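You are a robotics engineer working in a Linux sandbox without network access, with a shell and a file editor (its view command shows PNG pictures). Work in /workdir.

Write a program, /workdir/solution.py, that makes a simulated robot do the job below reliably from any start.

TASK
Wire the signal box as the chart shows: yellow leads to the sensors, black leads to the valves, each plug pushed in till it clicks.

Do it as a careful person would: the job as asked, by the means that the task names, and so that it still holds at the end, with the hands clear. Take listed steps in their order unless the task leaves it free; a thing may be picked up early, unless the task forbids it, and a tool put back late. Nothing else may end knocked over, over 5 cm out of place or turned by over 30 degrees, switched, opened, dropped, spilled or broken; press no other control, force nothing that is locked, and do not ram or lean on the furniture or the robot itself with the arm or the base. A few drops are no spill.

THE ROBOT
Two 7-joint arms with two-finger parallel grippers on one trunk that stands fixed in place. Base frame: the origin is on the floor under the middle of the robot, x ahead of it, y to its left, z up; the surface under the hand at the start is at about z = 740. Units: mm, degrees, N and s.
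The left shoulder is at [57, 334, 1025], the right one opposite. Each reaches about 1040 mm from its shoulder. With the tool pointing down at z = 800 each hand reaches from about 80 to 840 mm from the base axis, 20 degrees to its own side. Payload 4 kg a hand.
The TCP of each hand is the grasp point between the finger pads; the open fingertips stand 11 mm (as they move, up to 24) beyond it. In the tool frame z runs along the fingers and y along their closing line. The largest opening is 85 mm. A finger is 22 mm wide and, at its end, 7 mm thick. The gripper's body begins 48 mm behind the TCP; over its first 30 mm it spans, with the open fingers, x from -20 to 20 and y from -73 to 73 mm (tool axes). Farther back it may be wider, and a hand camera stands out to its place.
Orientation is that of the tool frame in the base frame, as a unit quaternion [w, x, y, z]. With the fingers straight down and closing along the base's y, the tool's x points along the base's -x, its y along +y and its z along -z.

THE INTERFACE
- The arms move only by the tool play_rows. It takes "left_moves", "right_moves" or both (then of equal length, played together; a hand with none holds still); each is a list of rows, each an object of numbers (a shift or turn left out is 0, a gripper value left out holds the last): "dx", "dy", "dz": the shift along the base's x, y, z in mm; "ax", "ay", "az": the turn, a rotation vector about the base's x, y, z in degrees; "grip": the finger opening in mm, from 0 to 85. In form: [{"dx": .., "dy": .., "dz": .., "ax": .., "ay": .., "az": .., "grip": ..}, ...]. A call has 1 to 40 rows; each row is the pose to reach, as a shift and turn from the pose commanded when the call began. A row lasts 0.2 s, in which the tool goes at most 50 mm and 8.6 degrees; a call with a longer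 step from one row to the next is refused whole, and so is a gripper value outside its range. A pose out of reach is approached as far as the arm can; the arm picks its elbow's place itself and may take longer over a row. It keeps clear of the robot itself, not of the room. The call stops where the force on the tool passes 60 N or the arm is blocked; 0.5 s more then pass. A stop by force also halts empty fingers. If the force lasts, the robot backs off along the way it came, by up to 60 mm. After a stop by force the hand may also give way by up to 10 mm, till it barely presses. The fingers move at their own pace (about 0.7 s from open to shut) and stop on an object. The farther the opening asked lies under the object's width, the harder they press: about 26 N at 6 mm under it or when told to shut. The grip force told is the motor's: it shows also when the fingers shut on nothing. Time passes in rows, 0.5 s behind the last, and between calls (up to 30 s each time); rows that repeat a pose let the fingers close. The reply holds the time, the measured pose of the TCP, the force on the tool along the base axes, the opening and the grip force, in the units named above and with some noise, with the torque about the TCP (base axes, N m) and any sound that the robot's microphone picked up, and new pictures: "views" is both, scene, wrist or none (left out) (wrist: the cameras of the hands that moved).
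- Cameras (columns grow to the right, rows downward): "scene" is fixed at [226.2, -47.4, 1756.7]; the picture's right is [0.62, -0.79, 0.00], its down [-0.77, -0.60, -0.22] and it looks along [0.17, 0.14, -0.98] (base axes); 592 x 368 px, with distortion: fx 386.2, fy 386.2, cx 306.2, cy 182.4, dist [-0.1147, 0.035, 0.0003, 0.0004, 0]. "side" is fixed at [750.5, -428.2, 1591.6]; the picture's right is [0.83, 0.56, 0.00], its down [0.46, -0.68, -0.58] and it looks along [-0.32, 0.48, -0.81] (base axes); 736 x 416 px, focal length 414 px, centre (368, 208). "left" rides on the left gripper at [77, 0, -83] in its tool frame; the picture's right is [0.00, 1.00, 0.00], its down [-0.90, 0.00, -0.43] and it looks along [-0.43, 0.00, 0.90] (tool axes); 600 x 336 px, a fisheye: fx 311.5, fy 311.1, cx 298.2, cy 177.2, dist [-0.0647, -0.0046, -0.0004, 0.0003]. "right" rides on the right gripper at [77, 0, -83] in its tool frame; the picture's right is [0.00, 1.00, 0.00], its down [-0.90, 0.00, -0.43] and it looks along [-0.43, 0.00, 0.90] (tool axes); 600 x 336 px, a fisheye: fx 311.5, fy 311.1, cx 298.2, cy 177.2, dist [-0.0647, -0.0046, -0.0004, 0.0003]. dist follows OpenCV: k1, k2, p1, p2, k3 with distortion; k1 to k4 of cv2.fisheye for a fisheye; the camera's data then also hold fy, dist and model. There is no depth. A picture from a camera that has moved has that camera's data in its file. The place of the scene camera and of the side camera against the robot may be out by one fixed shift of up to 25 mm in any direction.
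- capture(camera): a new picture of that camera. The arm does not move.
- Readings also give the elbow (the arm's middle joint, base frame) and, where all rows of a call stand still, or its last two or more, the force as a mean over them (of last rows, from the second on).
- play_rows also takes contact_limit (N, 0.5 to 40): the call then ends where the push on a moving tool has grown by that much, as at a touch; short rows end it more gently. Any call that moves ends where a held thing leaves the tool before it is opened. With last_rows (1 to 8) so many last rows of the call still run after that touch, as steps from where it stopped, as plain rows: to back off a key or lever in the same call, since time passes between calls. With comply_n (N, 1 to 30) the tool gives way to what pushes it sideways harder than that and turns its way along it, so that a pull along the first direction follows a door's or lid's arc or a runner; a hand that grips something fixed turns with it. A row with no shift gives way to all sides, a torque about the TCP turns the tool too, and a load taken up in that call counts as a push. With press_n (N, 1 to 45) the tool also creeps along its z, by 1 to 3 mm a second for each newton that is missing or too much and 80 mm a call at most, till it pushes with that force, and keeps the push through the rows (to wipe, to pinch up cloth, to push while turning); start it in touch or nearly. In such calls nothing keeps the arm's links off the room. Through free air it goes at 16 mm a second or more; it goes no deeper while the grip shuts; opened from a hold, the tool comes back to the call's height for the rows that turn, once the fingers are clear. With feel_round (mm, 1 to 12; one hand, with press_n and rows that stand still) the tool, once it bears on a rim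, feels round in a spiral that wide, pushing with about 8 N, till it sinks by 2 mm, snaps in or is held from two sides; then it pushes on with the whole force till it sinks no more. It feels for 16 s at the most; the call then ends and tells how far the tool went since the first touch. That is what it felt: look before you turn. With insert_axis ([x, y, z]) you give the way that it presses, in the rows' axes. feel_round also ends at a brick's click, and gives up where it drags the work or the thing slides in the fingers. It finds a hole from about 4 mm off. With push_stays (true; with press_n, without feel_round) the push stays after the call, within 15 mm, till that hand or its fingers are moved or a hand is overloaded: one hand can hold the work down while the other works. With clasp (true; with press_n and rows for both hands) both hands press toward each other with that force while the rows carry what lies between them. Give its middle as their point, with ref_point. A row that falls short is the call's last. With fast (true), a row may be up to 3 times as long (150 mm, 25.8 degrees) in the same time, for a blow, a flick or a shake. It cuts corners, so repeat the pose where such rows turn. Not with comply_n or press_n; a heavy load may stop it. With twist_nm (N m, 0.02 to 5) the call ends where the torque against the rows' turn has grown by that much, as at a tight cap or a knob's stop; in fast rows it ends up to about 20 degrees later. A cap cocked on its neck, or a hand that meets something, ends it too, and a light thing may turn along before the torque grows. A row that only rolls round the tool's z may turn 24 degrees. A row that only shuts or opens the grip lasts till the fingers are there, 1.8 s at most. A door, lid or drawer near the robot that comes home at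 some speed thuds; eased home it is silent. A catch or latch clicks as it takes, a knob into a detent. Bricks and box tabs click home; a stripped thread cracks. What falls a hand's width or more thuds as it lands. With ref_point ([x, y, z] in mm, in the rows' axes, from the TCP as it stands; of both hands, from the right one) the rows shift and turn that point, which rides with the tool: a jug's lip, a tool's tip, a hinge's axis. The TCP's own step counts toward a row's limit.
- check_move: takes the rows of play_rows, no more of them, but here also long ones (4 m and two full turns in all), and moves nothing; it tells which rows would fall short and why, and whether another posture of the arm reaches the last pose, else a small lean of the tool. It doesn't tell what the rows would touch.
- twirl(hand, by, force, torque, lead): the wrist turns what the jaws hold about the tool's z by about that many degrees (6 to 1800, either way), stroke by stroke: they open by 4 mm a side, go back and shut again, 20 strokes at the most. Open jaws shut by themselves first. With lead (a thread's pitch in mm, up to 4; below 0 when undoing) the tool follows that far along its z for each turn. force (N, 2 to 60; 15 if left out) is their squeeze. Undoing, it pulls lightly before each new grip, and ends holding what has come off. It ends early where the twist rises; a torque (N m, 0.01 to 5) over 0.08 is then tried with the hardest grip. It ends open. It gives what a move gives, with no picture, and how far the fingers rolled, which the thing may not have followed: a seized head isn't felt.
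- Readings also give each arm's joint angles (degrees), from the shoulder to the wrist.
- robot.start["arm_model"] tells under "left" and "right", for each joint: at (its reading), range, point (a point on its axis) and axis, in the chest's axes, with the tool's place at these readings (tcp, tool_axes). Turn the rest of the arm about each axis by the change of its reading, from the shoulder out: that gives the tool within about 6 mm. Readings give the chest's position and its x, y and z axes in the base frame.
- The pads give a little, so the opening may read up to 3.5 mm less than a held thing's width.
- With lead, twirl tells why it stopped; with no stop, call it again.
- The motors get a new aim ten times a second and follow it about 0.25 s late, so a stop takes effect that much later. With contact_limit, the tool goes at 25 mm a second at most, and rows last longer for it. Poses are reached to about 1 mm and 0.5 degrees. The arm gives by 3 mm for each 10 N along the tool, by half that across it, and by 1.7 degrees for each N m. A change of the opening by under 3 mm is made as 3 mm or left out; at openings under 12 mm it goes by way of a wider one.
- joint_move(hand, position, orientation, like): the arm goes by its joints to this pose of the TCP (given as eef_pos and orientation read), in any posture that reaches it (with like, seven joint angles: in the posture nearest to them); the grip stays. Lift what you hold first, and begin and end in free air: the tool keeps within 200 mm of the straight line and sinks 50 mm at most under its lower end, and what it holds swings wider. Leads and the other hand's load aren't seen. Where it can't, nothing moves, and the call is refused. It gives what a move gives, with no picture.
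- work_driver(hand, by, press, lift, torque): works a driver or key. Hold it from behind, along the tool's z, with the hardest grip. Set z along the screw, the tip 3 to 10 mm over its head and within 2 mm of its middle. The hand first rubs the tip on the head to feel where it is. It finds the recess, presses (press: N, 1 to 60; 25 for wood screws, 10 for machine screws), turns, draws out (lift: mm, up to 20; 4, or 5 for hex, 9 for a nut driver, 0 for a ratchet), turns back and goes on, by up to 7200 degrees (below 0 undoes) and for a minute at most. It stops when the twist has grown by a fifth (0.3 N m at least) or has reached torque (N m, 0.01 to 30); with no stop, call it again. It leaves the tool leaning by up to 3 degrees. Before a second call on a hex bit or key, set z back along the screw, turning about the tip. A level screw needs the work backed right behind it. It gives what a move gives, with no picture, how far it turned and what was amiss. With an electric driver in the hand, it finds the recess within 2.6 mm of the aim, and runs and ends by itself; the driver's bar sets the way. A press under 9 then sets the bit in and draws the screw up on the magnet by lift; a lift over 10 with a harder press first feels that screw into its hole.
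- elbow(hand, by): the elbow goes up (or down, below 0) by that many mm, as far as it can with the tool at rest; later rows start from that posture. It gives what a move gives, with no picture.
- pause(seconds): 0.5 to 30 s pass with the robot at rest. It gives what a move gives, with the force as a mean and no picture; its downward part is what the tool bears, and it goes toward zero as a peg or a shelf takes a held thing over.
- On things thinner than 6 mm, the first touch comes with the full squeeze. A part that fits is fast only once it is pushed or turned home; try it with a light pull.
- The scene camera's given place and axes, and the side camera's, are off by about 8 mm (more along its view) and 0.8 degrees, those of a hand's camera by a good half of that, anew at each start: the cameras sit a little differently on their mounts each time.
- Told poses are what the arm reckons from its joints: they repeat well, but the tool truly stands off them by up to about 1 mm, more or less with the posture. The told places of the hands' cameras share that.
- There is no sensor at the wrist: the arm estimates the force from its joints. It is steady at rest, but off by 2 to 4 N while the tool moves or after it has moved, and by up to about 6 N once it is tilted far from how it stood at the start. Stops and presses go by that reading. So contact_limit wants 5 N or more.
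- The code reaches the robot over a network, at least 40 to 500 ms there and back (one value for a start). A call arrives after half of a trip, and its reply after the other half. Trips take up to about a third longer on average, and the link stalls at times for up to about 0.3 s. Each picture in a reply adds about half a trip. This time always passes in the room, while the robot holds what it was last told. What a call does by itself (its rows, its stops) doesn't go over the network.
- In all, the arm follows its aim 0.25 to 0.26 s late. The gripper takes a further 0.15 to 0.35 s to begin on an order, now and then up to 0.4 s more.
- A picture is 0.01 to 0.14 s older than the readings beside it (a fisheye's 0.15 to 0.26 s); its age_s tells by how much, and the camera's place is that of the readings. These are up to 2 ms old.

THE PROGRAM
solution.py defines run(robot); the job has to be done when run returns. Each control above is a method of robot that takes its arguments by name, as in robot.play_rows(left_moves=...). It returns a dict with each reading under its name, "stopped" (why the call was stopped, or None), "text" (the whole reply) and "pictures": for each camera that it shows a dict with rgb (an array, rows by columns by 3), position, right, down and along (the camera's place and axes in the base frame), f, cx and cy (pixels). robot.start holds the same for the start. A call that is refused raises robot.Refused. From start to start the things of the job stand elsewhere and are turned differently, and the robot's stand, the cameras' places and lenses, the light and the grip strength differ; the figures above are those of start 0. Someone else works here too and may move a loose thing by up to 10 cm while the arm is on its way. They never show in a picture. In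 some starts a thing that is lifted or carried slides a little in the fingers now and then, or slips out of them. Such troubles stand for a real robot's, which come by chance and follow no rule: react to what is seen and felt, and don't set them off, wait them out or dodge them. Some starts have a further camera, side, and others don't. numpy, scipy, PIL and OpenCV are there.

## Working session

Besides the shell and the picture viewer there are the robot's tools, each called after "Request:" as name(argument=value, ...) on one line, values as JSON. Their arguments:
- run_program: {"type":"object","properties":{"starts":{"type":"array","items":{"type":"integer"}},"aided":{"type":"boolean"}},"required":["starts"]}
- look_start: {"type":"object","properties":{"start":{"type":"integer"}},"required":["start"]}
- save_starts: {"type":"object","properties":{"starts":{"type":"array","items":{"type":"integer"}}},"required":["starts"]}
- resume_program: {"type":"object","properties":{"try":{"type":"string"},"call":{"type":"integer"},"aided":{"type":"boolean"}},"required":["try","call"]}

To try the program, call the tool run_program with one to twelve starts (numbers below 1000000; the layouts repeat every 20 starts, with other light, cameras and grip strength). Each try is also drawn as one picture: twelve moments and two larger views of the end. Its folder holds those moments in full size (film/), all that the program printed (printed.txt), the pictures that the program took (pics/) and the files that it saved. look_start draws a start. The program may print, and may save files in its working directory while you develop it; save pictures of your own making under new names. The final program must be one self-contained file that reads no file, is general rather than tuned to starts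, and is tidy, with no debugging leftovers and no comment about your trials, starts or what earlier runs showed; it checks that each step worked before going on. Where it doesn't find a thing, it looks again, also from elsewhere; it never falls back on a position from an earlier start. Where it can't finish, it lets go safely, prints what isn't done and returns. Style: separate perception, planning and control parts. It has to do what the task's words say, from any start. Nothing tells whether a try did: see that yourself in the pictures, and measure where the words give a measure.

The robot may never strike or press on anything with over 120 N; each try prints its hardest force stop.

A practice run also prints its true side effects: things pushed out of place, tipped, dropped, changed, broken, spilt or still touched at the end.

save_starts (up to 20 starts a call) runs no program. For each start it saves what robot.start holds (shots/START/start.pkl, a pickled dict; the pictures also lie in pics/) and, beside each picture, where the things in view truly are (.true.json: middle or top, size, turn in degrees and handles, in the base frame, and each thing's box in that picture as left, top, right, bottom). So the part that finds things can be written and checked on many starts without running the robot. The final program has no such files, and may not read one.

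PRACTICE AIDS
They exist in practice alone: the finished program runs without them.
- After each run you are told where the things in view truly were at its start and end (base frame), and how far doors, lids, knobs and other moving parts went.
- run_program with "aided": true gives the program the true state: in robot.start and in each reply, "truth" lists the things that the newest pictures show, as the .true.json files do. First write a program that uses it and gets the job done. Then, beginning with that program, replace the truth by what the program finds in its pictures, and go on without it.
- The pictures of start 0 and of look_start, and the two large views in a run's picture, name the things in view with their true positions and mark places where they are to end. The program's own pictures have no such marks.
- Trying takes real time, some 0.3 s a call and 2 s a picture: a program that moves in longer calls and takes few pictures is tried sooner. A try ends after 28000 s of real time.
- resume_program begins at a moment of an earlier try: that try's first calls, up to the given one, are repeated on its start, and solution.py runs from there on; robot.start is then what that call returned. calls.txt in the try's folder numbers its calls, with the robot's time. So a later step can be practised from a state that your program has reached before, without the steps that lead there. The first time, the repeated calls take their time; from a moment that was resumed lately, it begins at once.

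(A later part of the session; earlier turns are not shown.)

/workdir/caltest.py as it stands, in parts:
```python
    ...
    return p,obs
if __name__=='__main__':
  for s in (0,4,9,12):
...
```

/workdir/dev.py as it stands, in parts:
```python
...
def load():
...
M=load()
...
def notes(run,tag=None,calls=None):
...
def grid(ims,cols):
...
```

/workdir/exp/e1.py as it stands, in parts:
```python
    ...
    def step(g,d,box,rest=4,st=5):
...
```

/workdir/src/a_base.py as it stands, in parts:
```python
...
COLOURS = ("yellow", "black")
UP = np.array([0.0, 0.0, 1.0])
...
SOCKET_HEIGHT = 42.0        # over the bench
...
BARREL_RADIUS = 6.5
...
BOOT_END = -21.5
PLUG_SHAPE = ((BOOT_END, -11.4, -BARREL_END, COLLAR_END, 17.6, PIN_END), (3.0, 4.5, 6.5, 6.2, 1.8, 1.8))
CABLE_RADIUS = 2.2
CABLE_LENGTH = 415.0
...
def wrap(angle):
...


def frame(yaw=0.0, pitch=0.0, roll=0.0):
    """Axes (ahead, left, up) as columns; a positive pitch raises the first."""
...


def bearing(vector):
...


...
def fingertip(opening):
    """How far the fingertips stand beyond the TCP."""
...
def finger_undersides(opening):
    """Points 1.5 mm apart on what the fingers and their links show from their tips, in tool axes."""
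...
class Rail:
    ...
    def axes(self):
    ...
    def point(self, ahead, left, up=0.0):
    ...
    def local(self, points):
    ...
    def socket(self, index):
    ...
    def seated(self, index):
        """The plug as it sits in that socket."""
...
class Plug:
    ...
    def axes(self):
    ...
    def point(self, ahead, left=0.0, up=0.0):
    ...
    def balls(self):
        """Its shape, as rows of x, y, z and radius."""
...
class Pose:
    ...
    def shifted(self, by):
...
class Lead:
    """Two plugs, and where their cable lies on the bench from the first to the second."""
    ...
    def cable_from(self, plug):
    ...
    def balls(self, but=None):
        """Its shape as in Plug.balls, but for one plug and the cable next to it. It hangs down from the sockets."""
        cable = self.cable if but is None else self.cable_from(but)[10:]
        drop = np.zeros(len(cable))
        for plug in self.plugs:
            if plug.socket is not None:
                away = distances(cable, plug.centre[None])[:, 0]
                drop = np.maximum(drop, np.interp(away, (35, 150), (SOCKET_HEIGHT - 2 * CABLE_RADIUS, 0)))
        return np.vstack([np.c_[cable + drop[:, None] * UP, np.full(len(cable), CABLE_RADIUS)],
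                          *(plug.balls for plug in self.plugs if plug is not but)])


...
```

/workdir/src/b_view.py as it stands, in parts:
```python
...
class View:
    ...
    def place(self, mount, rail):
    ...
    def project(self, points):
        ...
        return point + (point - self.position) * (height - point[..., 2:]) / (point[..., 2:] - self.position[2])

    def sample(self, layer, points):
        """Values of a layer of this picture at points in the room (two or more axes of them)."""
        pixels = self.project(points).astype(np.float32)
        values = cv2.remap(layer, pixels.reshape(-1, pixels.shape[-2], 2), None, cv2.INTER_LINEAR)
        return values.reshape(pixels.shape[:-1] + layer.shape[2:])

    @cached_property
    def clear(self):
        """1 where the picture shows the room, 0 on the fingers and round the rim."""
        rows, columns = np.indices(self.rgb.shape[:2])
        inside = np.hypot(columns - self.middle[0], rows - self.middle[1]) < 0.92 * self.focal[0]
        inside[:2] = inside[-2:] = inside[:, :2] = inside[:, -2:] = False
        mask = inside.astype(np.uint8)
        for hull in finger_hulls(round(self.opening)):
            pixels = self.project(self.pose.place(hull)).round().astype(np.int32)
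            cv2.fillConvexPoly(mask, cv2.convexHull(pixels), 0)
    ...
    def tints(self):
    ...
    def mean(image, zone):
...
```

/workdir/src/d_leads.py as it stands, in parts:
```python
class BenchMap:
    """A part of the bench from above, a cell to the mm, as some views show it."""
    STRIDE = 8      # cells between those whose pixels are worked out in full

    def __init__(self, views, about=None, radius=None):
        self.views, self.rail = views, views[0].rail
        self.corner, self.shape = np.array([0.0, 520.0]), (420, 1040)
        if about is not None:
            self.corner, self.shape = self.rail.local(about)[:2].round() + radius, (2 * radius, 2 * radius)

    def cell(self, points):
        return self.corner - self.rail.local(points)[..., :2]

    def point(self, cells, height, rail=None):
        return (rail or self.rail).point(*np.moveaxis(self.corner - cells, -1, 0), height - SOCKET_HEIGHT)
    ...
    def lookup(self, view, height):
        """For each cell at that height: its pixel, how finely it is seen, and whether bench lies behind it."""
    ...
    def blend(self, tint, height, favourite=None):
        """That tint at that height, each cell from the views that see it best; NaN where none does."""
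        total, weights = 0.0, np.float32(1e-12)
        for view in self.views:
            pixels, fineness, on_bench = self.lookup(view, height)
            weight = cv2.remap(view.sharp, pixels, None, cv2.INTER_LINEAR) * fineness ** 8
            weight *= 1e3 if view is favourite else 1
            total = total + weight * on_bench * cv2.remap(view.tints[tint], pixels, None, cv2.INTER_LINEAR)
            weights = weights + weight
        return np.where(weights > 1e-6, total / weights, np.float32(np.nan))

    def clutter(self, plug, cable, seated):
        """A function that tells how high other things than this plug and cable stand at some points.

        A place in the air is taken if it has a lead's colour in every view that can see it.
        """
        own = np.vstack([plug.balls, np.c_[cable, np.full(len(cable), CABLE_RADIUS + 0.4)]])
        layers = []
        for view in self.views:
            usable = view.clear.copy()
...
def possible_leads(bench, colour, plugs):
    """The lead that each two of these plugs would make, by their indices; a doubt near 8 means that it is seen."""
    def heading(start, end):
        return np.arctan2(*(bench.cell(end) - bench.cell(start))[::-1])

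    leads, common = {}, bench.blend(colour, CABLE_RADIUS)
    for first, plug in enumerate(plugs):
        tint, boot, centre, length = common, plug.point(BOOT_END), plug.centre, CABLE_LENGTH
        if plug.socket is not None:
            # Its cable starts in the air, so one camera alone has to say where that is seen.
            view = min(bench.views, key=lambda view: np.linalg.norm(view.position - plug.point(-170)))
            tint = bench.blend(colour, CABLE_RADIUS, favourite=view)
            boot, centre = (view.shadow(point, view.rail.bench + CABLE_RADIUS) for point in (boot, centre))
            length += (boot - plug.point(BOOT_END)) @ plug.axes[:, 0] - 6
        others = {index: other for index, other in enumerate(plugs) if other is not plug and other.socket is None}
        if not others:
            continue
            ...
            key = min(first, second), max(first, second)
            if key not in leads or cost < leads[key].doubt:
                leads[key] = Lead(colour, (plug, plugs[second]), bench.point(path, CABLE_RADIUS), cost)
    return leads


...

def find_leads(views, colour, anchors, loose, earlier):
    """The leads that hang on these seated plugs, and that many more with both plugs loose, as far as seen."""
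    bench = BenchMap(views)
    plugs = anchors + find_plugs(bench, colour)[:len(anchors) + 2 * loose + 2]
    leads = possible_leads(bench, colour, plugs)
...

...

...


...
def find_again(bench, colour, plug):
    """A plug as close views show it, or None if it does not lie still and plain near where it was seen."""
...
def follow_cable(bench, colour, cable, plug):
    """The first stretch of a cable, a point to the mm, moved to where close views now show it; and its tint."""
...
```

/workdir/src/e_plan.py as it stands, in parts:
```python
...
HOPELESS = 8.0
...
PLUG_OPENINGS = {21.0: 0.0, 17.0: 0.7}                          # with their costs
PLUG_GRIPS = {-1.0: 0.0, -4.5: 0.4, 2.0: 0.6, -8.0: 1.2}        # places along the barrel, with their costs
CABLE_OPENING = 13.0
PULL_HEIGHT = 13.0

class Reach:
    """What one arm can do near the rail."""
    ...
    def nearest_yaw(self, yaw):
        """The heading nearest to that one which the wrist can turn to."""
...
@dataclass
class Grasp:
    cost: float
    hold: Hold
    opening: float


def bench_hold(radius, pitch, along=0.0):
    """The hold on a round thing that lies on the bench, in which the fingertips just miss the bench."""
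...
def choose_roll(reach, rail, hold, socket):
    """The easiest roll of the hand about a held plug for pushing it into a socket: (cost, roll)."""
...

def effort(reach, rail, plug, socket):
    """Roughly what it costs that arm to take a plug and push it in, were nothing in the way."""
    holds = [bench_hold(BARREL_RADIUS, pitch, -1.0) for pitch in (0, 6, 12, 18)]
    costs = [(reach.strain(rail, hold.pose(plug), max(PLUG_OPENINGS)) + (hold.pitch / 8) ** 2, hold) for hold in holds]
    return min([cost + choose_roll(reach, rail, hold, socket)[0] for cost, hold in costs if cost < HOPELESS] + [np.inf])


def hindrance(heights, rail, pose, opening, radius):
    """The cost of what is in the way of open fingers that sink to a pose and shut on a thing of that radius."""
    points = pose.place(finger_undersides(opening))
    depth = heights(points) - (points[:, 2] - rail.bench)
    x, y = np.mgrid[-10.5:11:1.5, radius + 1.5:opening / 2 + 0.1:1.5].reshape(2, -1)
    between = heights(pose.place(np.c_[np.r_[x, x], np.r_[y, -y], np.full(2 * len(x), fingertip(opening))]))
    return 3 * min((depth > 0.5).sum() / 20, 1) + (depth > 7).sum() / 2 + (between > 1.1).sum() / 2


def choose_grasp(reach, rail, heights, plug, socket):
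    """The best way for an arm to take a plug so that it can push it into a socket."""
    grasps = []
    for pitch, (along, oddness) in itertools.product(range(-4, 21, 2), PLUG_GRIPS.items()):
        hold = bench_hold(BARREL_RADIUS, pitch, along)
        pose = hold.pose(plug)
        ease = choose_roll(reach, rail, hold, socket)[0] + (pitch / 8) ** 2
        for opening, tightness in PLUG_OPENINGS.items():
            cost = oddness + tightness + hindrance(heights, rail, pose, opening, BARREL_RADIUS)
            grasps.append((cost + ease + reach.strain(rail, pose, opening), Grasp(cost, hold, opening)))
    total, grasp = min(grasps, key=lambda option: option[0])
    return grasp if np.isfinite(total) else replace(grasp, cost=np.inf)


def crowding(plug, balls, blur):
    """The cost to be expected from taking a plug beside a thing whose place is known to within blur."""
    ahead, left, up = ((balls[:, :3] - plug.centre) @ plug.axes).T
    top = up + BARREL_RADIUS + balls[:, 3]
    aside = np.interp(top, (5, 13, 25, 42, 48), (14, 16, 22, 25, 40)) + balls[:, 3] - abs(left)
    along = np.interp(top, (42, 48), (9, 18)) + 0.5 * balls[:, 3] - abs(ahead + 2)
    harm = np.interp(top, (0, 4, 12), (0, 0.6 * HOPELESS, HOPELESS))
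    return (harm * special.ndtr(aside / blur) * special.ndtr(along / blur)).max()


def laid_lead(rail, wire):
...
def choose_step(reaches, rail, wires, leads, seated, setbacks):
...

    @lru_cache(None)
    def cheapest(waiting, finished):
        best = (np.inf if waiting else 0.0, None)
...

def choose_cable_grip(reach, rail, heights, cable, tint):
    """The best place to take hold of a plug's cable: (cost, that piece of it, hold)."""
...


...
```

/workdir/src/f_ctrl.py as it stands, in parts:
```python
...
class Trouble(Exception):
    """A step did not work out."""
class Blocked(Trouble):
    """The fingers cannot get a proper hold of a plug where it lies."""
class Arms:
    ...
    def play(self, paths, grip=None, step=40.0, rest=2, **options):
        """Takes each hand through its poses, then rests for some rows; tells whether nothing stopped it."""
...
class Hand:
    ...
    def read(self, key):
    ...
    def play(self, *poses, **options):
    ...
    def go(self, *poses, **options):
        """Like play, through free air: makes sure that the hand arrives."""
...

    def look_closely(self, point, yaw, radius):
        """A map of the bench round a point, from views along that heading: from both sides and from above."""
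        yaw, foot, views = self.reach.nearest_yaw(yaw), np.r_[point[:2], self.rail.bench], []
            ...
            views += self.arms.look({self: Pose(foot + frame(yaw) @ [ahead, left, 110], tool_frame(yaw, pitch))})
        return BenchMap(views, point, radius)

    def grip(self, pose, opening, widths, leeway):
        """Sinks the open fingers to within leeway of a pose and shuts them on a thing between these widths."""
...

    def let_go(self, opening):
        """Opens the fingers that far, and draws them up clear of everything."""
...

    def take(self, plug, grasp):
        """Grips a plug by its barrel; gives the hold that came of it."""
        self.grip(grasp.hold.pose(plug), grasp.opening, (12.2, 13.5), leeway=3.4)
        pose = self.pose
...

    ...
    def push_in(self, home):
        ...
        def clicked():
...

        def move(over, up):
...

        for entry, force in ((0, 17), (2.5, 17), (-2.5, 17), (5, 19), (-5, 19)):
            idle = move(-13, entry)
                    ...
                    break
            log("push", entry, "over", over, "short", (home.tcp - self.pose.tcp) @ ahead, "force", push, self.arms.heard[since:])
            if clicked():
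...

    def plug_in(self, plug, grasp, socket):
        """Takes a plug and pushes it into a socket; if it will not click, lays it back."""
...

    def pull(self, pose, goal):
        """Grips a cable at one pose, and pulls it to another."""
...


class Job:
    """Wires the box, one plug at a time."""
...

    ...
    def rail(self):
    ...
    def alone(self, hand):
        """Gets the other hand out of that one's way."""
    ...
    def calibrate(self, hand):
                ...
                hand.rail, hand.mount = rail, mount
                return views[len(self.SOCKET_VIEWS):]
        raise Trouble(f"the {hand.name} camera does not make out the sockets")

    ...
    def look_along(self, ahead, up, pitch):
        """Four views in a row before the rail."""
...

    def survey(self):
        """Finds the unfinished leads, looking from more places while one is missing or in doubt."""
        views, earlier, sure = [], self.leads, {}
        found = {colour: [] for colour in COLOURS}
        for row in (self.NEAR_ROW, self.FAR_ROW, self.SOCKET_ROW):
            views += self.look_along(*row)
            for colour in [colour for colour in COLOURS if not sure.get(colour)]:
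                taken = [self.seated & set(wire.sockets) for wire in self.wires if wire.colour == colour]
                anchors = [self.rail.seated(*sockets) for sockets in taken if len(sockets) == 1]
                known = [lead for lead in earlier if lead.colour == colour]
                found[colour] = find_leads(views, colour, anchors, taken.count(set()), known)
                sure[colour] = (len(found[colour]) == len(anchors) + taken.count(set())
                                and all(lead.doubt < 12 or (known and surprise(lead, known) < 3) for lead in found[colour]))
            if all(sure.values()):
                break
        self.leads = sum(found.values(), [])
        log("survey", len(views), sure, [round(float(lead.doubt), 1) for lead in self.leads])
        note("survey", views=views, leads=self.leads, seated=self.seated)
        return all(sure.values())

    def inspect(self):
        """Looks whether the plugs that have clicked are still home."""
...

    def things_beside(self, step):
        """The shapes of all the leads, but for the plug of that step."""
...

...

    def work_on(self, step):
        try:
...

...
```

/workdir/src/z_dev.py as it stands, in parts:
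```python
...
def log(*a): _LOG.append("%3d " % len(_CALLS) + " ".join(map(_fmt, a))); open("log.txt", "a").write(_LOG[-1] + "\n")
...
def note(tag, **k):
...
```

```bash
cd /workdir; python - <<'E'
p='src/a_base.py'; s=open(p).read()
s=s.replace("np.interp(away, (35, 150), (SOCKET_HEIGHT - 2 * CABLE_RADIUS, 0))","np.interp(away, (60, 200), (SOCKET_HEIGHT - 2 * CABLE_RADIUS, 0))")
open(p,'w').write(s)

p='src/b_view.py'; s=open(p).read()
s=s.replace('''    @cached_property
    def clear(self):''','''    def beside(self, balls):
        """1 where the picture does not show these balls (rows of x, y, z and radius) or their blurred edges."""
        mask = np.ones(self.rgb.shape[:2], np.float32)
        radii = (balls[:, 3] + 1.2) * self.focal[0] / np.linalg.norm(balls[:, :3] - self.position, axis=1)
        for pixel, radius in zip(16 * self.project(balls[:, :3]), 16 * radii):
            cv2.circle(mask, pixel.astype(int).tolist(), int(radius), 0, -1, shift=4)
        return mask

    @cached_property
    def clear(self):''')
open(p,'w').write(s)

p='src/d_leads.py'; s=open(p).read()
s=s.replace('''    """A part of the bench from above, a cell to the mm, as some views show it."""
    STRIDE = 8      # cells between those whose pixels are worked out in full

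    def __init__(self, views, about=None, radius=None):
        self.views, self.rail = views, views[0].rail
''','''    """A part of the bench from above, a cell to the mm, as some views show it past the seated plugs."""
    STRIDE = 8      # cells between those whose pixels are worked out in full

    def __init__(self, views, seated, about=None, radius=None):
        self.views, self.rail = views, views[0].rail
        self.seated = np.vstack([np.empty((0, 4)), *(self.rail.seated(socket).balls for socket in seated)])
''')
s=s.replace("weight = cv2.remap(view.sharp, pixels, None, cv2.INTER_LINEAR) * fineness ** 8","weight = cv2.remap(view.sharp * view.beside(self.seated), pixels, None, cv2.INTER_LINEAR) * fineness ** 8")
a=s.index('    def clutter('); b=s.index('@lru_cache(None)\ndef plug_patterns')
s=s[:a]+'''
class Clutter:
    """How high the things on a bench map stand, but for one plug and its cable.

    A place in the air counts as taken if it has a lead's colour in every view that can see it.
    """
    LOW = 15.0

    def __init__(self, bench, plug, cable):
        self.bench = bench
        own = np.vstack([plug.balls, np.c_[cable, np.full(len(cable), CABLE_RADIUS + 0.4)]])
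        layers = [np.dstack([np.maximum(view.tints[colour], view.tints["metal"]) for colour in COLOURS]
                            + [view.clear * view.beside(own)]) for view in bench.views]
        self.maps = np.zeros((2,) + bench.shape, np.float32)
        for height in np.arange(CABLE_RADIUS, SOCKET_HEIGHT + 3, 3.0):
            least, witnesses = np.ones(bench.shape + (2,), np.float32), 0
            for view, layer in zip(bench.views, layers):
                pixels, _, on_bench = bench.lookup(view, height)
                seen = cv2.remap(layer, pixels, None, cv2.INTER_LINEAR)
                usable = on_bench & (seen[..., 2] > 0.5)
                least[usable] = np.minimum(least, seen[..., :2])[usable]
                witnesses = witnesses + usable
            self.maps[:1 + (height < self.LOW), (least.max(-1) > 0.6) & (witnesses > (height > CABLE_RADIUS))] = height
        for cell, radius in zip(bench.cell(bench.seated[:, :3]).round().astype(int), bench.seated[:, 3]):
            for layer in self.maps:
                cv2.circle(layer, cell[::-1].tolist(), round(radius + 1), SOCKET_HEIGHT + radius + 6, -1)

    def heights(self, points, hanging=True):
        """Over the bench at these points, with or without the cables that hang in the air."""
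        return self.bench.read(self.maps[0 if hanging else 1], points)


'''+s[b:]
s=s.replace('''            if key not in leads or cost < leads[key].doubt:
                leads[key] = Lead(colour, (plug, plugs[second]), bench.point(path, CABLE_RADIUS), cost)
''','''            if cost > 22:       # the cable was lost; most likely it runs straight back from both plugs
                back = BOOT_END - np.arange(0, CABLE_LENGTH / 2, 5)
                path = bench.cell(np.vstack([plug.point(back), plugs[second].point(back[::-1])]))
            if key not in leads or cost < leads[key].doubt:
                leads[key] = Lead(colour, (plug, plugs[second]), bench.point(path, CABLE_RADIUS), cost)
''')
s=s.replace('''def find_leads(views, colour, anchors, loose, earlier):''','''def find_leads(bench, colour, anchors, loose, earlier):''').replace('''    bench = BenchMap(views)
    plugs = anchors''','''    plugs = anchors''')
open(p,'w').write(s)

p='src/e_plan.py'; s=open(p).read()
s=s.replace('''CABLE_OPENING = 13.0
''','''SIDESTEP_HEIGHT = 16.0
CABLE_OPENING = 13.0
''')
s=s.replace('''class Grasp:
    cost: float
    hold: Hold
    opening: float
''','''class Grasp:
    """How to take a thing. With a sidestep the fingers sink that far to its left, and nudge hanging cables aside."""
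    cost: float
    hold: Hold
    opening: float
    sidestep: float = 0.0
''')
a=s.index('def effort('); b=s.index('def crowding(')
s=s[:a]+'''def effort(reach, rail, plug, socket):
    """Roughly what it costs that arm to take a plug and push it in, were nothing in the way."""
    costs = [np.inf]
    for pitch in (0, 6, 12, 18):
        holds = {along: bench_hold(BARREL_RADIUS, pitch, along) for along in (-1.0, -8.0)}
        cost = min(reach.strain(rail, hold.pose(plug), min(PLUG_OPENINGS)) + PLUG_GRIPS[along]
                   for along, hold in holds.items()) + (pitch / 8) ** 2
        if cost < min(costs):
            costs.append(cost + choose_roll(reach, rail, holds[-1.0], socket)[0])
    return min(costs)


def hindrance(clutter, pose, opening, hanging=True):
    """The cost of what gets under or between open fingers that sink to a pose."""
    x, y = np.mgrid[-12:12.1:1.5, -opening / 2 + 0.75:opening / 2:1.5].reshape(2, -1)
    depths = []
    for points in (finger_undersides(opening), np.c_[x, y, np.full(len(x), fingertip(opening))]):
        points = pose.place(points)
        depths.append(clutter.heights(points, hanging) - (points[:, 2] - clutter.bench.rail.bench))
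    depths = np.hstack(depths)
    return 3 * min((depths > 0.5).sum() / 25, 1) + (depths > 7).sum() / 2


def choose_grasp(reach, rail, clutter, plug, socket):
    """The best way for an arm to take a plug so that it can push it into a socket."""
    options = [(np.inf, Grasp(np.inf, None, 0.0))]
    for pitch, (along, oddness) in itertools.product(range(-4, 21, 2), PLUG_GRIPS.items()):
        hold = bench_hold(BARREL_RADIUS, pitch, along)
        pose = hold.pose(plug)
        ease = choose_roll(reach, rail, hold, socket)[0] + (pitch / 8) ** 2
        for (opening, tightness), sidestep in itertools.product(PLUG_OPENINGS.items(), (0, -8, 8, -15, 15, -23, 23)):
            poses = [pose] + [pose.shifted(plug.axes @ [0, sidestep, SIDESTEP_HEIGHT])] * (sidestep != 0)
            strain = ease + max(reach.strain(rail, way, opening) for way in poses)
            cost = oddness + tightness + (2 + abs(sidestep) / 12 if sidestep else 0)
            if strain + cost < options[-1][0]:
                cost += sum(hindrance(clutter, way, opening, hanging=way is poses[-1]) for way in poses)
                if strain + cost < options[-1][0]:
                    options.append((strain + cost, Grasp(cost, hold, opening, sidestep)))
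    return options[-1][1]


'''+s[b:]
s=s.replace("    harm = np.interp(top, (0, 4, 12), (0, 0.6 * HOPELESS, HOPELESS))\n","    harm = np.where(balls[:, 3] > 3, HOPELESS, 0.6 * HOPELESS)\n")
a=s.index('def choose_cable_grip(')
s=s[:a]+'''def cable_grips(reach, rail, clutter, cable, tint):
    """For each stretch of a plug's cable that can be gripped, the best way to: (that piece of it, grasp)."""
    for stations in np.arange(14, 158, 3).reshape(-1, 6):
        options = []
        for station, pitch, turn in itertools.product(stations, (0, 5, 10), (0, -20, 20, 180)):
            piece = Plug(np.r_[cable[station, :2], rail.bench + CABLE_RADIUS],
                         wrap(bearing(cable[station - 8] - cable[station + 8]) + turn))
            hold = bench_hold(CABLE_RADIUS, pitch)
            cost = (reach.strain(rail, hold.pose(piece), CABLE_OPENING) + station / 60 + pitch / 5 + 2 * (turn != 0)
                    + 30 * np.clip(0.6 - tint[station - 10:station + 11], 0, 1).mean())
            if cost < 2 * HOPELESS:
                cost += 2 * hindrance(clutter, hold.pose(piece), CABLE_OPENING)
                options.append((piece, Grasp(cost, hold, CABLE_OPENING)))
        if options:
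            yield min(options, key=lambda option: option[1].cost)


def choose_pull(reach, reaches, rail, clutter, grips, plug, socket):
    """How to pull on a plug's cable so that the plug trails to a free and handy place.

    Gives the cost, the piece of cable to take, the grasp, and where that piece is to go.
    """
    def taken(place, ahead, aside, hanging=True):
        """How much of a box round a place other things cover, as lengths of cable across it."""
        cells = place.point(*np.mgrid[ahead[0]:ahead[1]:2.0, -aside:aside + 1:2.0].reshape(2, -1))
        return (clutter.heights(cells, hanging) > 1).sum() / (2.2 * aside)

    options = []
    for (piece, grasp), turn, distance in itertools.product(grips, range(-75, 76, 15), (30, 50, 75, 110)):
        heading, length = bearing(plug.centre - piece.centre), np.linalg.norm(plug.centre - piece.centre)
        swing = turn - 2 * np.degrees(np.arctan(np.tan(np.radians(turn / 2)) * np.exp(-distance / length)))
        way = Plug(piece.centre, heading + turn)
        end = Plug(way.point(-distance), reach.nearest_yaw(piece.yaw + swing))
        trailed = Plug(end.centre + frame(heading + swing) @ [length, 0, BARREL_RADIUS - CABLE_RADIUS], heading + swing)
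        ahead, left, _ = rail.local(trailed.centre)
        cost = (grasp.cost + distance / 70 + (turn / 50) ** 2 + (max(-190 - ahead, abs(left) - 350, 0) / 18) ** 2
                + reach.strain(rail, grasp.hold.pose(end), CABLE_OPENING)
                + 1.5 * HOPELESS * min(taken(way, (-distance - 14, -10), 13), 1.5)
                + 0.4 * HOPELESS * min(2 * taken(trailed, (-18, 18), 24), 1)
                + HOPELESS * min(2 * taken(trailed, (-16, 14), 20, hanging=False), 1))
        options.append((cost, trailed, (piece, grasp, end)))
    options = [(cost + min(3 * HOPELESS, *(effort(other, rail, trailed, socket) for other in reaches)), *pull)
               for cost, trailed, pull in sorted(options, key=lambda option: option[0])[:60]]
    return min(options, key=lambda option: option[0], default=(np.inf, None, None, None))
'''
open(p,'w').write(s)

p='src/f_ctrl.py'; s=open(p).read()
s=s.replace('''    def look_closely(self, point, yaw, radius):
        """A map of the bench round a point, from views along that heading: from both sides and from above."""''','''    def look_closely(self, point, yaw):
        """Views of a point on the bench along that heading: from both sides and from above."""''')
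s=s.replace("        return BenchMap(views, point, radius)\n","        return views\n")
a=s.index('    def grip('); b=s.index('    def let_go(')
s=s[:a]+'''    def grip(self, thing, grasp, widths, leeway):
        """Sinks the open fingers over a thing, to within leeway, and shuts them; it must lie between these widths."""
        pose = grasp.hold.pose(thing)
        beside = pose.shifted(grasp.sidestep * thing.axes[:, 1])
        self.go(beside.shifted(85 * UP), grip=grasp.opening, rest=5)
        self.play(beside.shifted(54 * UP), step=16, rest=0)
        self.play(beside.shifted(SIDESTEP_HEIGHT * UP), pose.shifted(SIDESTEP_HEIGHT * UP), pose, step=3, contact_limit=8)
        log("down", self.pose.tcp - pose.tcp, self.read("wrist_force"))
        if (self.pose.tcp - pose.tcp)[2] > leeway:
            self.let_go(grasp.opening)
            raise Blocked("something is under the fingers")
        self.play(self.aim, grip=0, rest=6)
        log("width", self.opening, self.read("grip_force"))
        if not widths[0] < self.opening < widths[1]:
            self.let_go(grasp.opening)
            raise Blocked("the fingers do not shut on the right thing")

'''+s[b:]
s=s.replace("self.grip(grasp.hold.pose(plug), grasp.opening, (12.2, 13.5), leeway=3.4)","self.grip(plug, grasp, (12.2, 13.5), leeway=3.4)")
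a=s.index('        for entry, force in'); b=s.index('            log("push"')
s=s[:a]+'''        for entry in (0, 2.5, -2.5, 5, -5):
            idle = move(-13, entry)
            over, force, wiggles = -3.0, 19.0, [1.3, -1.3, 2.6, -2.6, 3.9, -3.9]
            push = move(over, entry) - idle
            while not clicked() and over < 18:
                if push < force - 3:
                    over += min((force - push) / self.STIFFNESS, 7)
                elif wiggles and (home.tcp - self.pose.tcp) @ ahead < 6.5:      # the pin jams in the hole
                    entry, force = wiggles.pop(0), force + 0.6
                else:
                    break
                push = move(over, entry) - idle
'''+s[b:]
a=s.index('    def pull(self'); b=s.index('class Job:')
s=s[:a]+'''    def pull(self, piece, grasp, end):
        """Grips a piece of cable, lifts it a little and pulls it to another place."""
        self.grip(piece, grasp, (1.5, 5.8), leeway=2.5)
        goal = grasp.hold.pose(end)
        try:
            self.go(self.aim.shifted(PULL_HEIGHT * UP), goal.shifted(PULL_HEIGHT * UP), goal.shifted(3 * UP), step=7)
        finally:
            self.let_go(grasp.opening)


'''+s[b:]
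a=s.index('    def survey('); b=s.index('    def inspect(')
s=s[:a]+'''    def survey(self):
        """Finds the unfinished leads, looking from more places while one is missing or in doubt."""
        views, found, unsure = [], {}, list(COLOURS)
        for row, most_doubt in ((self.NEAR_ROW, 12), (self.FAR_ROW, 18), (self.SOCKET_ROW, 18)):
            views += self.look_along(*row)
            for colour in unsure[:]:
                taken = [self.seated & set(wire.sockets) for wire in self.wires if wire.colour == colour]
                anchors, loose = [self.rail.seated(*sockets) for sockets in taken if len(sockets) == 1], taken.count(set())
                earlier = [lead for lead in self.leads if lead.colour == colour]
                found[colour] = find_leads(BenchMap(views, self.seated), colour, anchors, loose, earlier)
                if sum(lead.doubt < most_doubt for lead in found[colour]) == len(anchors) + loose:
                    unsure.remove(colour)
            if not unsure:
                break
        self.leads = sum(found.values(), [])
        log("survey", len(views), unsure, [round(float(lead.doubt), 1) for lead in self.leads])
        note("survey", views=views, leads=self.leads, seated=self.seated)

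'''+s[b:]
a=s.index('    def things_beside('); b=s.index('    def work_on(')
s=s[:a]+'''    def handier(self, point, cost):
        """The hand for which something at a point costs less, the other one being parked; and that cost."""
        costs = {hand: min(cost(hand), 5 * HOPELESS) for hand in self.hands}
        hand = min(costs, key=lambda hand: costs[hand] - hand.reach.side * point[1] / 500)
        return self.alone(hand), costs[hand]

    def pull_free(self, step):
        """Pulls a plug by its cable to where it can be taken."""
        colour, cable = step.lead.colour, step.lead.cable_from(step.plug)
        piece = Plug(cable[15], bearing(cable[6] - cable[20]))
        hand, _ = self.handier(piece.centre, lambda hand: hand.reach.strain(
            hand.rail, bench_hold(CABLE_RADIUS, 5).pose(piece), CABLE_OPENING))
        bench = BenchMap(hand.look_closely(piece.centre, piece.yaw), self.seated, piece.centre, 150)
        plug = find_again(bench, colour, step.plug) or step.plug
        cable, tint = follow_cable(bench, colour, cable, plug)
        clutter = Clutter(bench, plug, cable)
        grips = list(cable_grips(hand.reach, hand.rail, clutter, cable, tint))
        cost, piece, grasp, end = choose_pull(hand.reach, self.reaches, hand.rail, clutter, grips, plug, step.socket)
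        note("tug", views=bench.views, colour=colour, plug=plug, piece=piece, end=end, seated=self.seated,
             lead=step.lead.cable_from(step.plug), socket=step.socket, hand=hand.name, about=bench.point(np.array([150, 150]), 0))
        if cost > HOPELESS * (1.5 + self.setbacks[step.socket]):
            raise Trouble("the cable cannot be pulled anywhere")
        log("TUG", hand.name, cost, grasp.cost, hand.rail.local(piece.centre)[:2], piece.yaw, "to", hand.rail.local(end.centre)[:2], end.yaw)
        hand.pull(piece, grasp, end)

    def put_in(self, step):
        """Takes the plug of a step with the handier hand, and pushes it in."""
        colour, setbacks = step.lead.colour, self.setbacks[step.socket]
        hand, cost = self.handier(step.plug.centre, lambda hand: effort(hand.reach, hand.rail, step.plug, step.socket))
        log("STEP", colour, self.rail.local(step.plug.centre)[:2], step.plug.yaw, "to", step.socket, hand.name, cost)
        if cost > 2 * HOPELESS:
            raise Blocked("no hand can bring the plug to its socket from there")
        bench = BenchMap(hand.look_closely(step.plug.centre, step.plug.yaw), self.seated, step.plug.centre, 80)
        plug = find_again(bench, colour, step.plug)
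        note("close", views=bench.views, colour=colour, guess=step.plug, seen=plug, seated=self.seated,
             lead=step.lead.cable_from(step.plug), socket=step.socket, hand=hand.name)
        if plug is None:
            raise (Blocked if setbacks else Trouble)("the plug is not where it was seen")
        cable, _ = follow_cable(bench, colour, step.lead.cable_from(step.plug), plug)
        grasp = choose_grasp(hand.reach, hand.rail, Clutter(bench, plug, cable), plug, step.socket)
        log("grasp", grasp.cost, grasp.opening, grasp.hold and grasp.hold.centre[0], grasp.hold and grasp.hold.pitch, "side", grasp.sidestep, "score", plug.score, plug.centre[2] - hand.rail.bench)
        if grasp.cost > HOPELESS * (1 + setbacks / 4):
            raise Blocked("there is no room for the fingers")
        hand.plug_in(plug, grasp, step.socket)
        self.seated.add(step.socket)
        log("SEATED", step.socket)

'''+s[b:]
open(p,'w').write(s)
E
sh build.sh
cat > cv.py <<'E'
from dev import *
# cv.py run:call,call ...  close views and clutter maps, with what the planner now makes of them
import collections,time
M.log=lambda *a:None
def show(n,r):
    st=pickle.load(open('shots/%d/start.pkl'%(int(r.split('start')[1])%20),'rb')); RR=[M.Reach(st,h) for h in M.HANDS]
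    V=n['views']; tug=n['tag']=='tug'; p=n['plug'] if tug else (n['seen'] or n['guess']); rail=V[0].rail
    R=RR[n.get('hand','right')=='right']; t0=time.time()
    about=n['lead'][15] if tug else p.centre
    b=M.BenchMap(V,n['seated'],about,150 if tug else 80)
    if not tug: p=M.find_again(b,n['colour'],n['guess']) or p
    cable,tint=M.follow_cable(b,n['colour'],n['lead'],p)
    C=M.Clutter(b,p,cable); W=120 if tug else 55; S=132/W
    yaw=M.bearing(n['lead'][6]-n['lead'][20]) if tug else p.yaw; ref=M.Plug(about,yaw)
    A,L=np.meshgrid(np.arange(W,-W,-1/S),np.arange(W,-W,-1/S),indexing='ij'); P=ref.point(A,L)
    out=[(255*(v.sample(v.rgb,P)/255)**.7)[...,::-1].astype(np.uint8).copy() for v in V[::2]]
    px=lambda Q:((W-((Q-about)@ref.axes)[...,1::-1])*S).round().astype(np.int32)
    if tug:
        G=list(M.cable_grips(R,rail,C,cable,tint)); cost,piece,g,end=M.choose_pull(R,RR,rail,C,G,p,n.get('socket',11)); marks=[piece,end] if piece else []
        txt='%.1f g%.1f'%(cost,g.cost) if g else 'none'
    else:
        g=M.choose_grasp(R,rail,C,p,n['socket']); txt='%.1f s%d sc%.2f'%(g.cost,g.sidestep,p.score); marks=[M.Plug(p.point(g.hold.centre[0]),p.yaw)] if g.hold else []
    for hang in (True,False):
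        h=C.heights(P,hang); im=cv2.applyColorMap((h*6).clip(0,255).astype(np.uint8),cv2.COLORMAP_JET); im[h<.5]=255
        for q in px(cable)[::3]: cv2.circle(im,tuple(q.tolist()),1,(0,0,0),-1)
        for s in(1,-1):
            cv2.polylines(im,[px(p.point(np.array(M.PLUG_SHAPE[0]),s*np.array(M.PLUG_SHAPE[1])))],False,(0,0,0))
            for m in marks: k=g.opening/2; cv2.polylines(im,[px(m.point(np.array([-11,11,11,-11.]),s*np.array([k,k,k+7.5,k+7.5])))],True,(255,0,255))
        cv2.putText(im,r.split('start')[1]+':%d'%n['call'] if hang else txt,(3,15),0,.5,(0,0,0),1); out.append(im)
    print(r,n['call'],n['tag'],txt,'%.1fs'%(time.time()-t0))
    return out
if __name__=='__main__':
    ims=[]
    for a in sys.argv[1:]:
        r,cs=a.split(':'); cs=range(*map(int,cs.split('-'))) if '-' in cs else [int(c) for c in cs.split(',')]
        for n in notes(r,['close','tug'],cs): ims+=show(n,r)
    grid(ims,8 if len(ims)>16 else 4)
E
python cv.py 012_start0:190,193,235,314 012_start9:285,213,300,303,339,342
```

```text
012_start0 190 close 3.2 s15 sc0.73 1.2s
012_start0 193 tug 9.7 g4.3 1.5s
012_start0 235 close 2.0 s0 sc0.79 1.1s
012_start0 314 close 4.9 s-23 sc0.62 1.2s
012_start9 213 tug 9.2 g6.0 1.4s
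012_start9 285 close 3.4 s15 sc0.79 1.0s
012_start9 300 close 3.5 s15 sc0.86 1.0s
012_start9 303 tug 6.5 g4.3 1.4s
012_start9 339 close 15.7 s-15 sc0.73 1.5s
012_start9 342 tug 1.9 g0.8 1.5s
```

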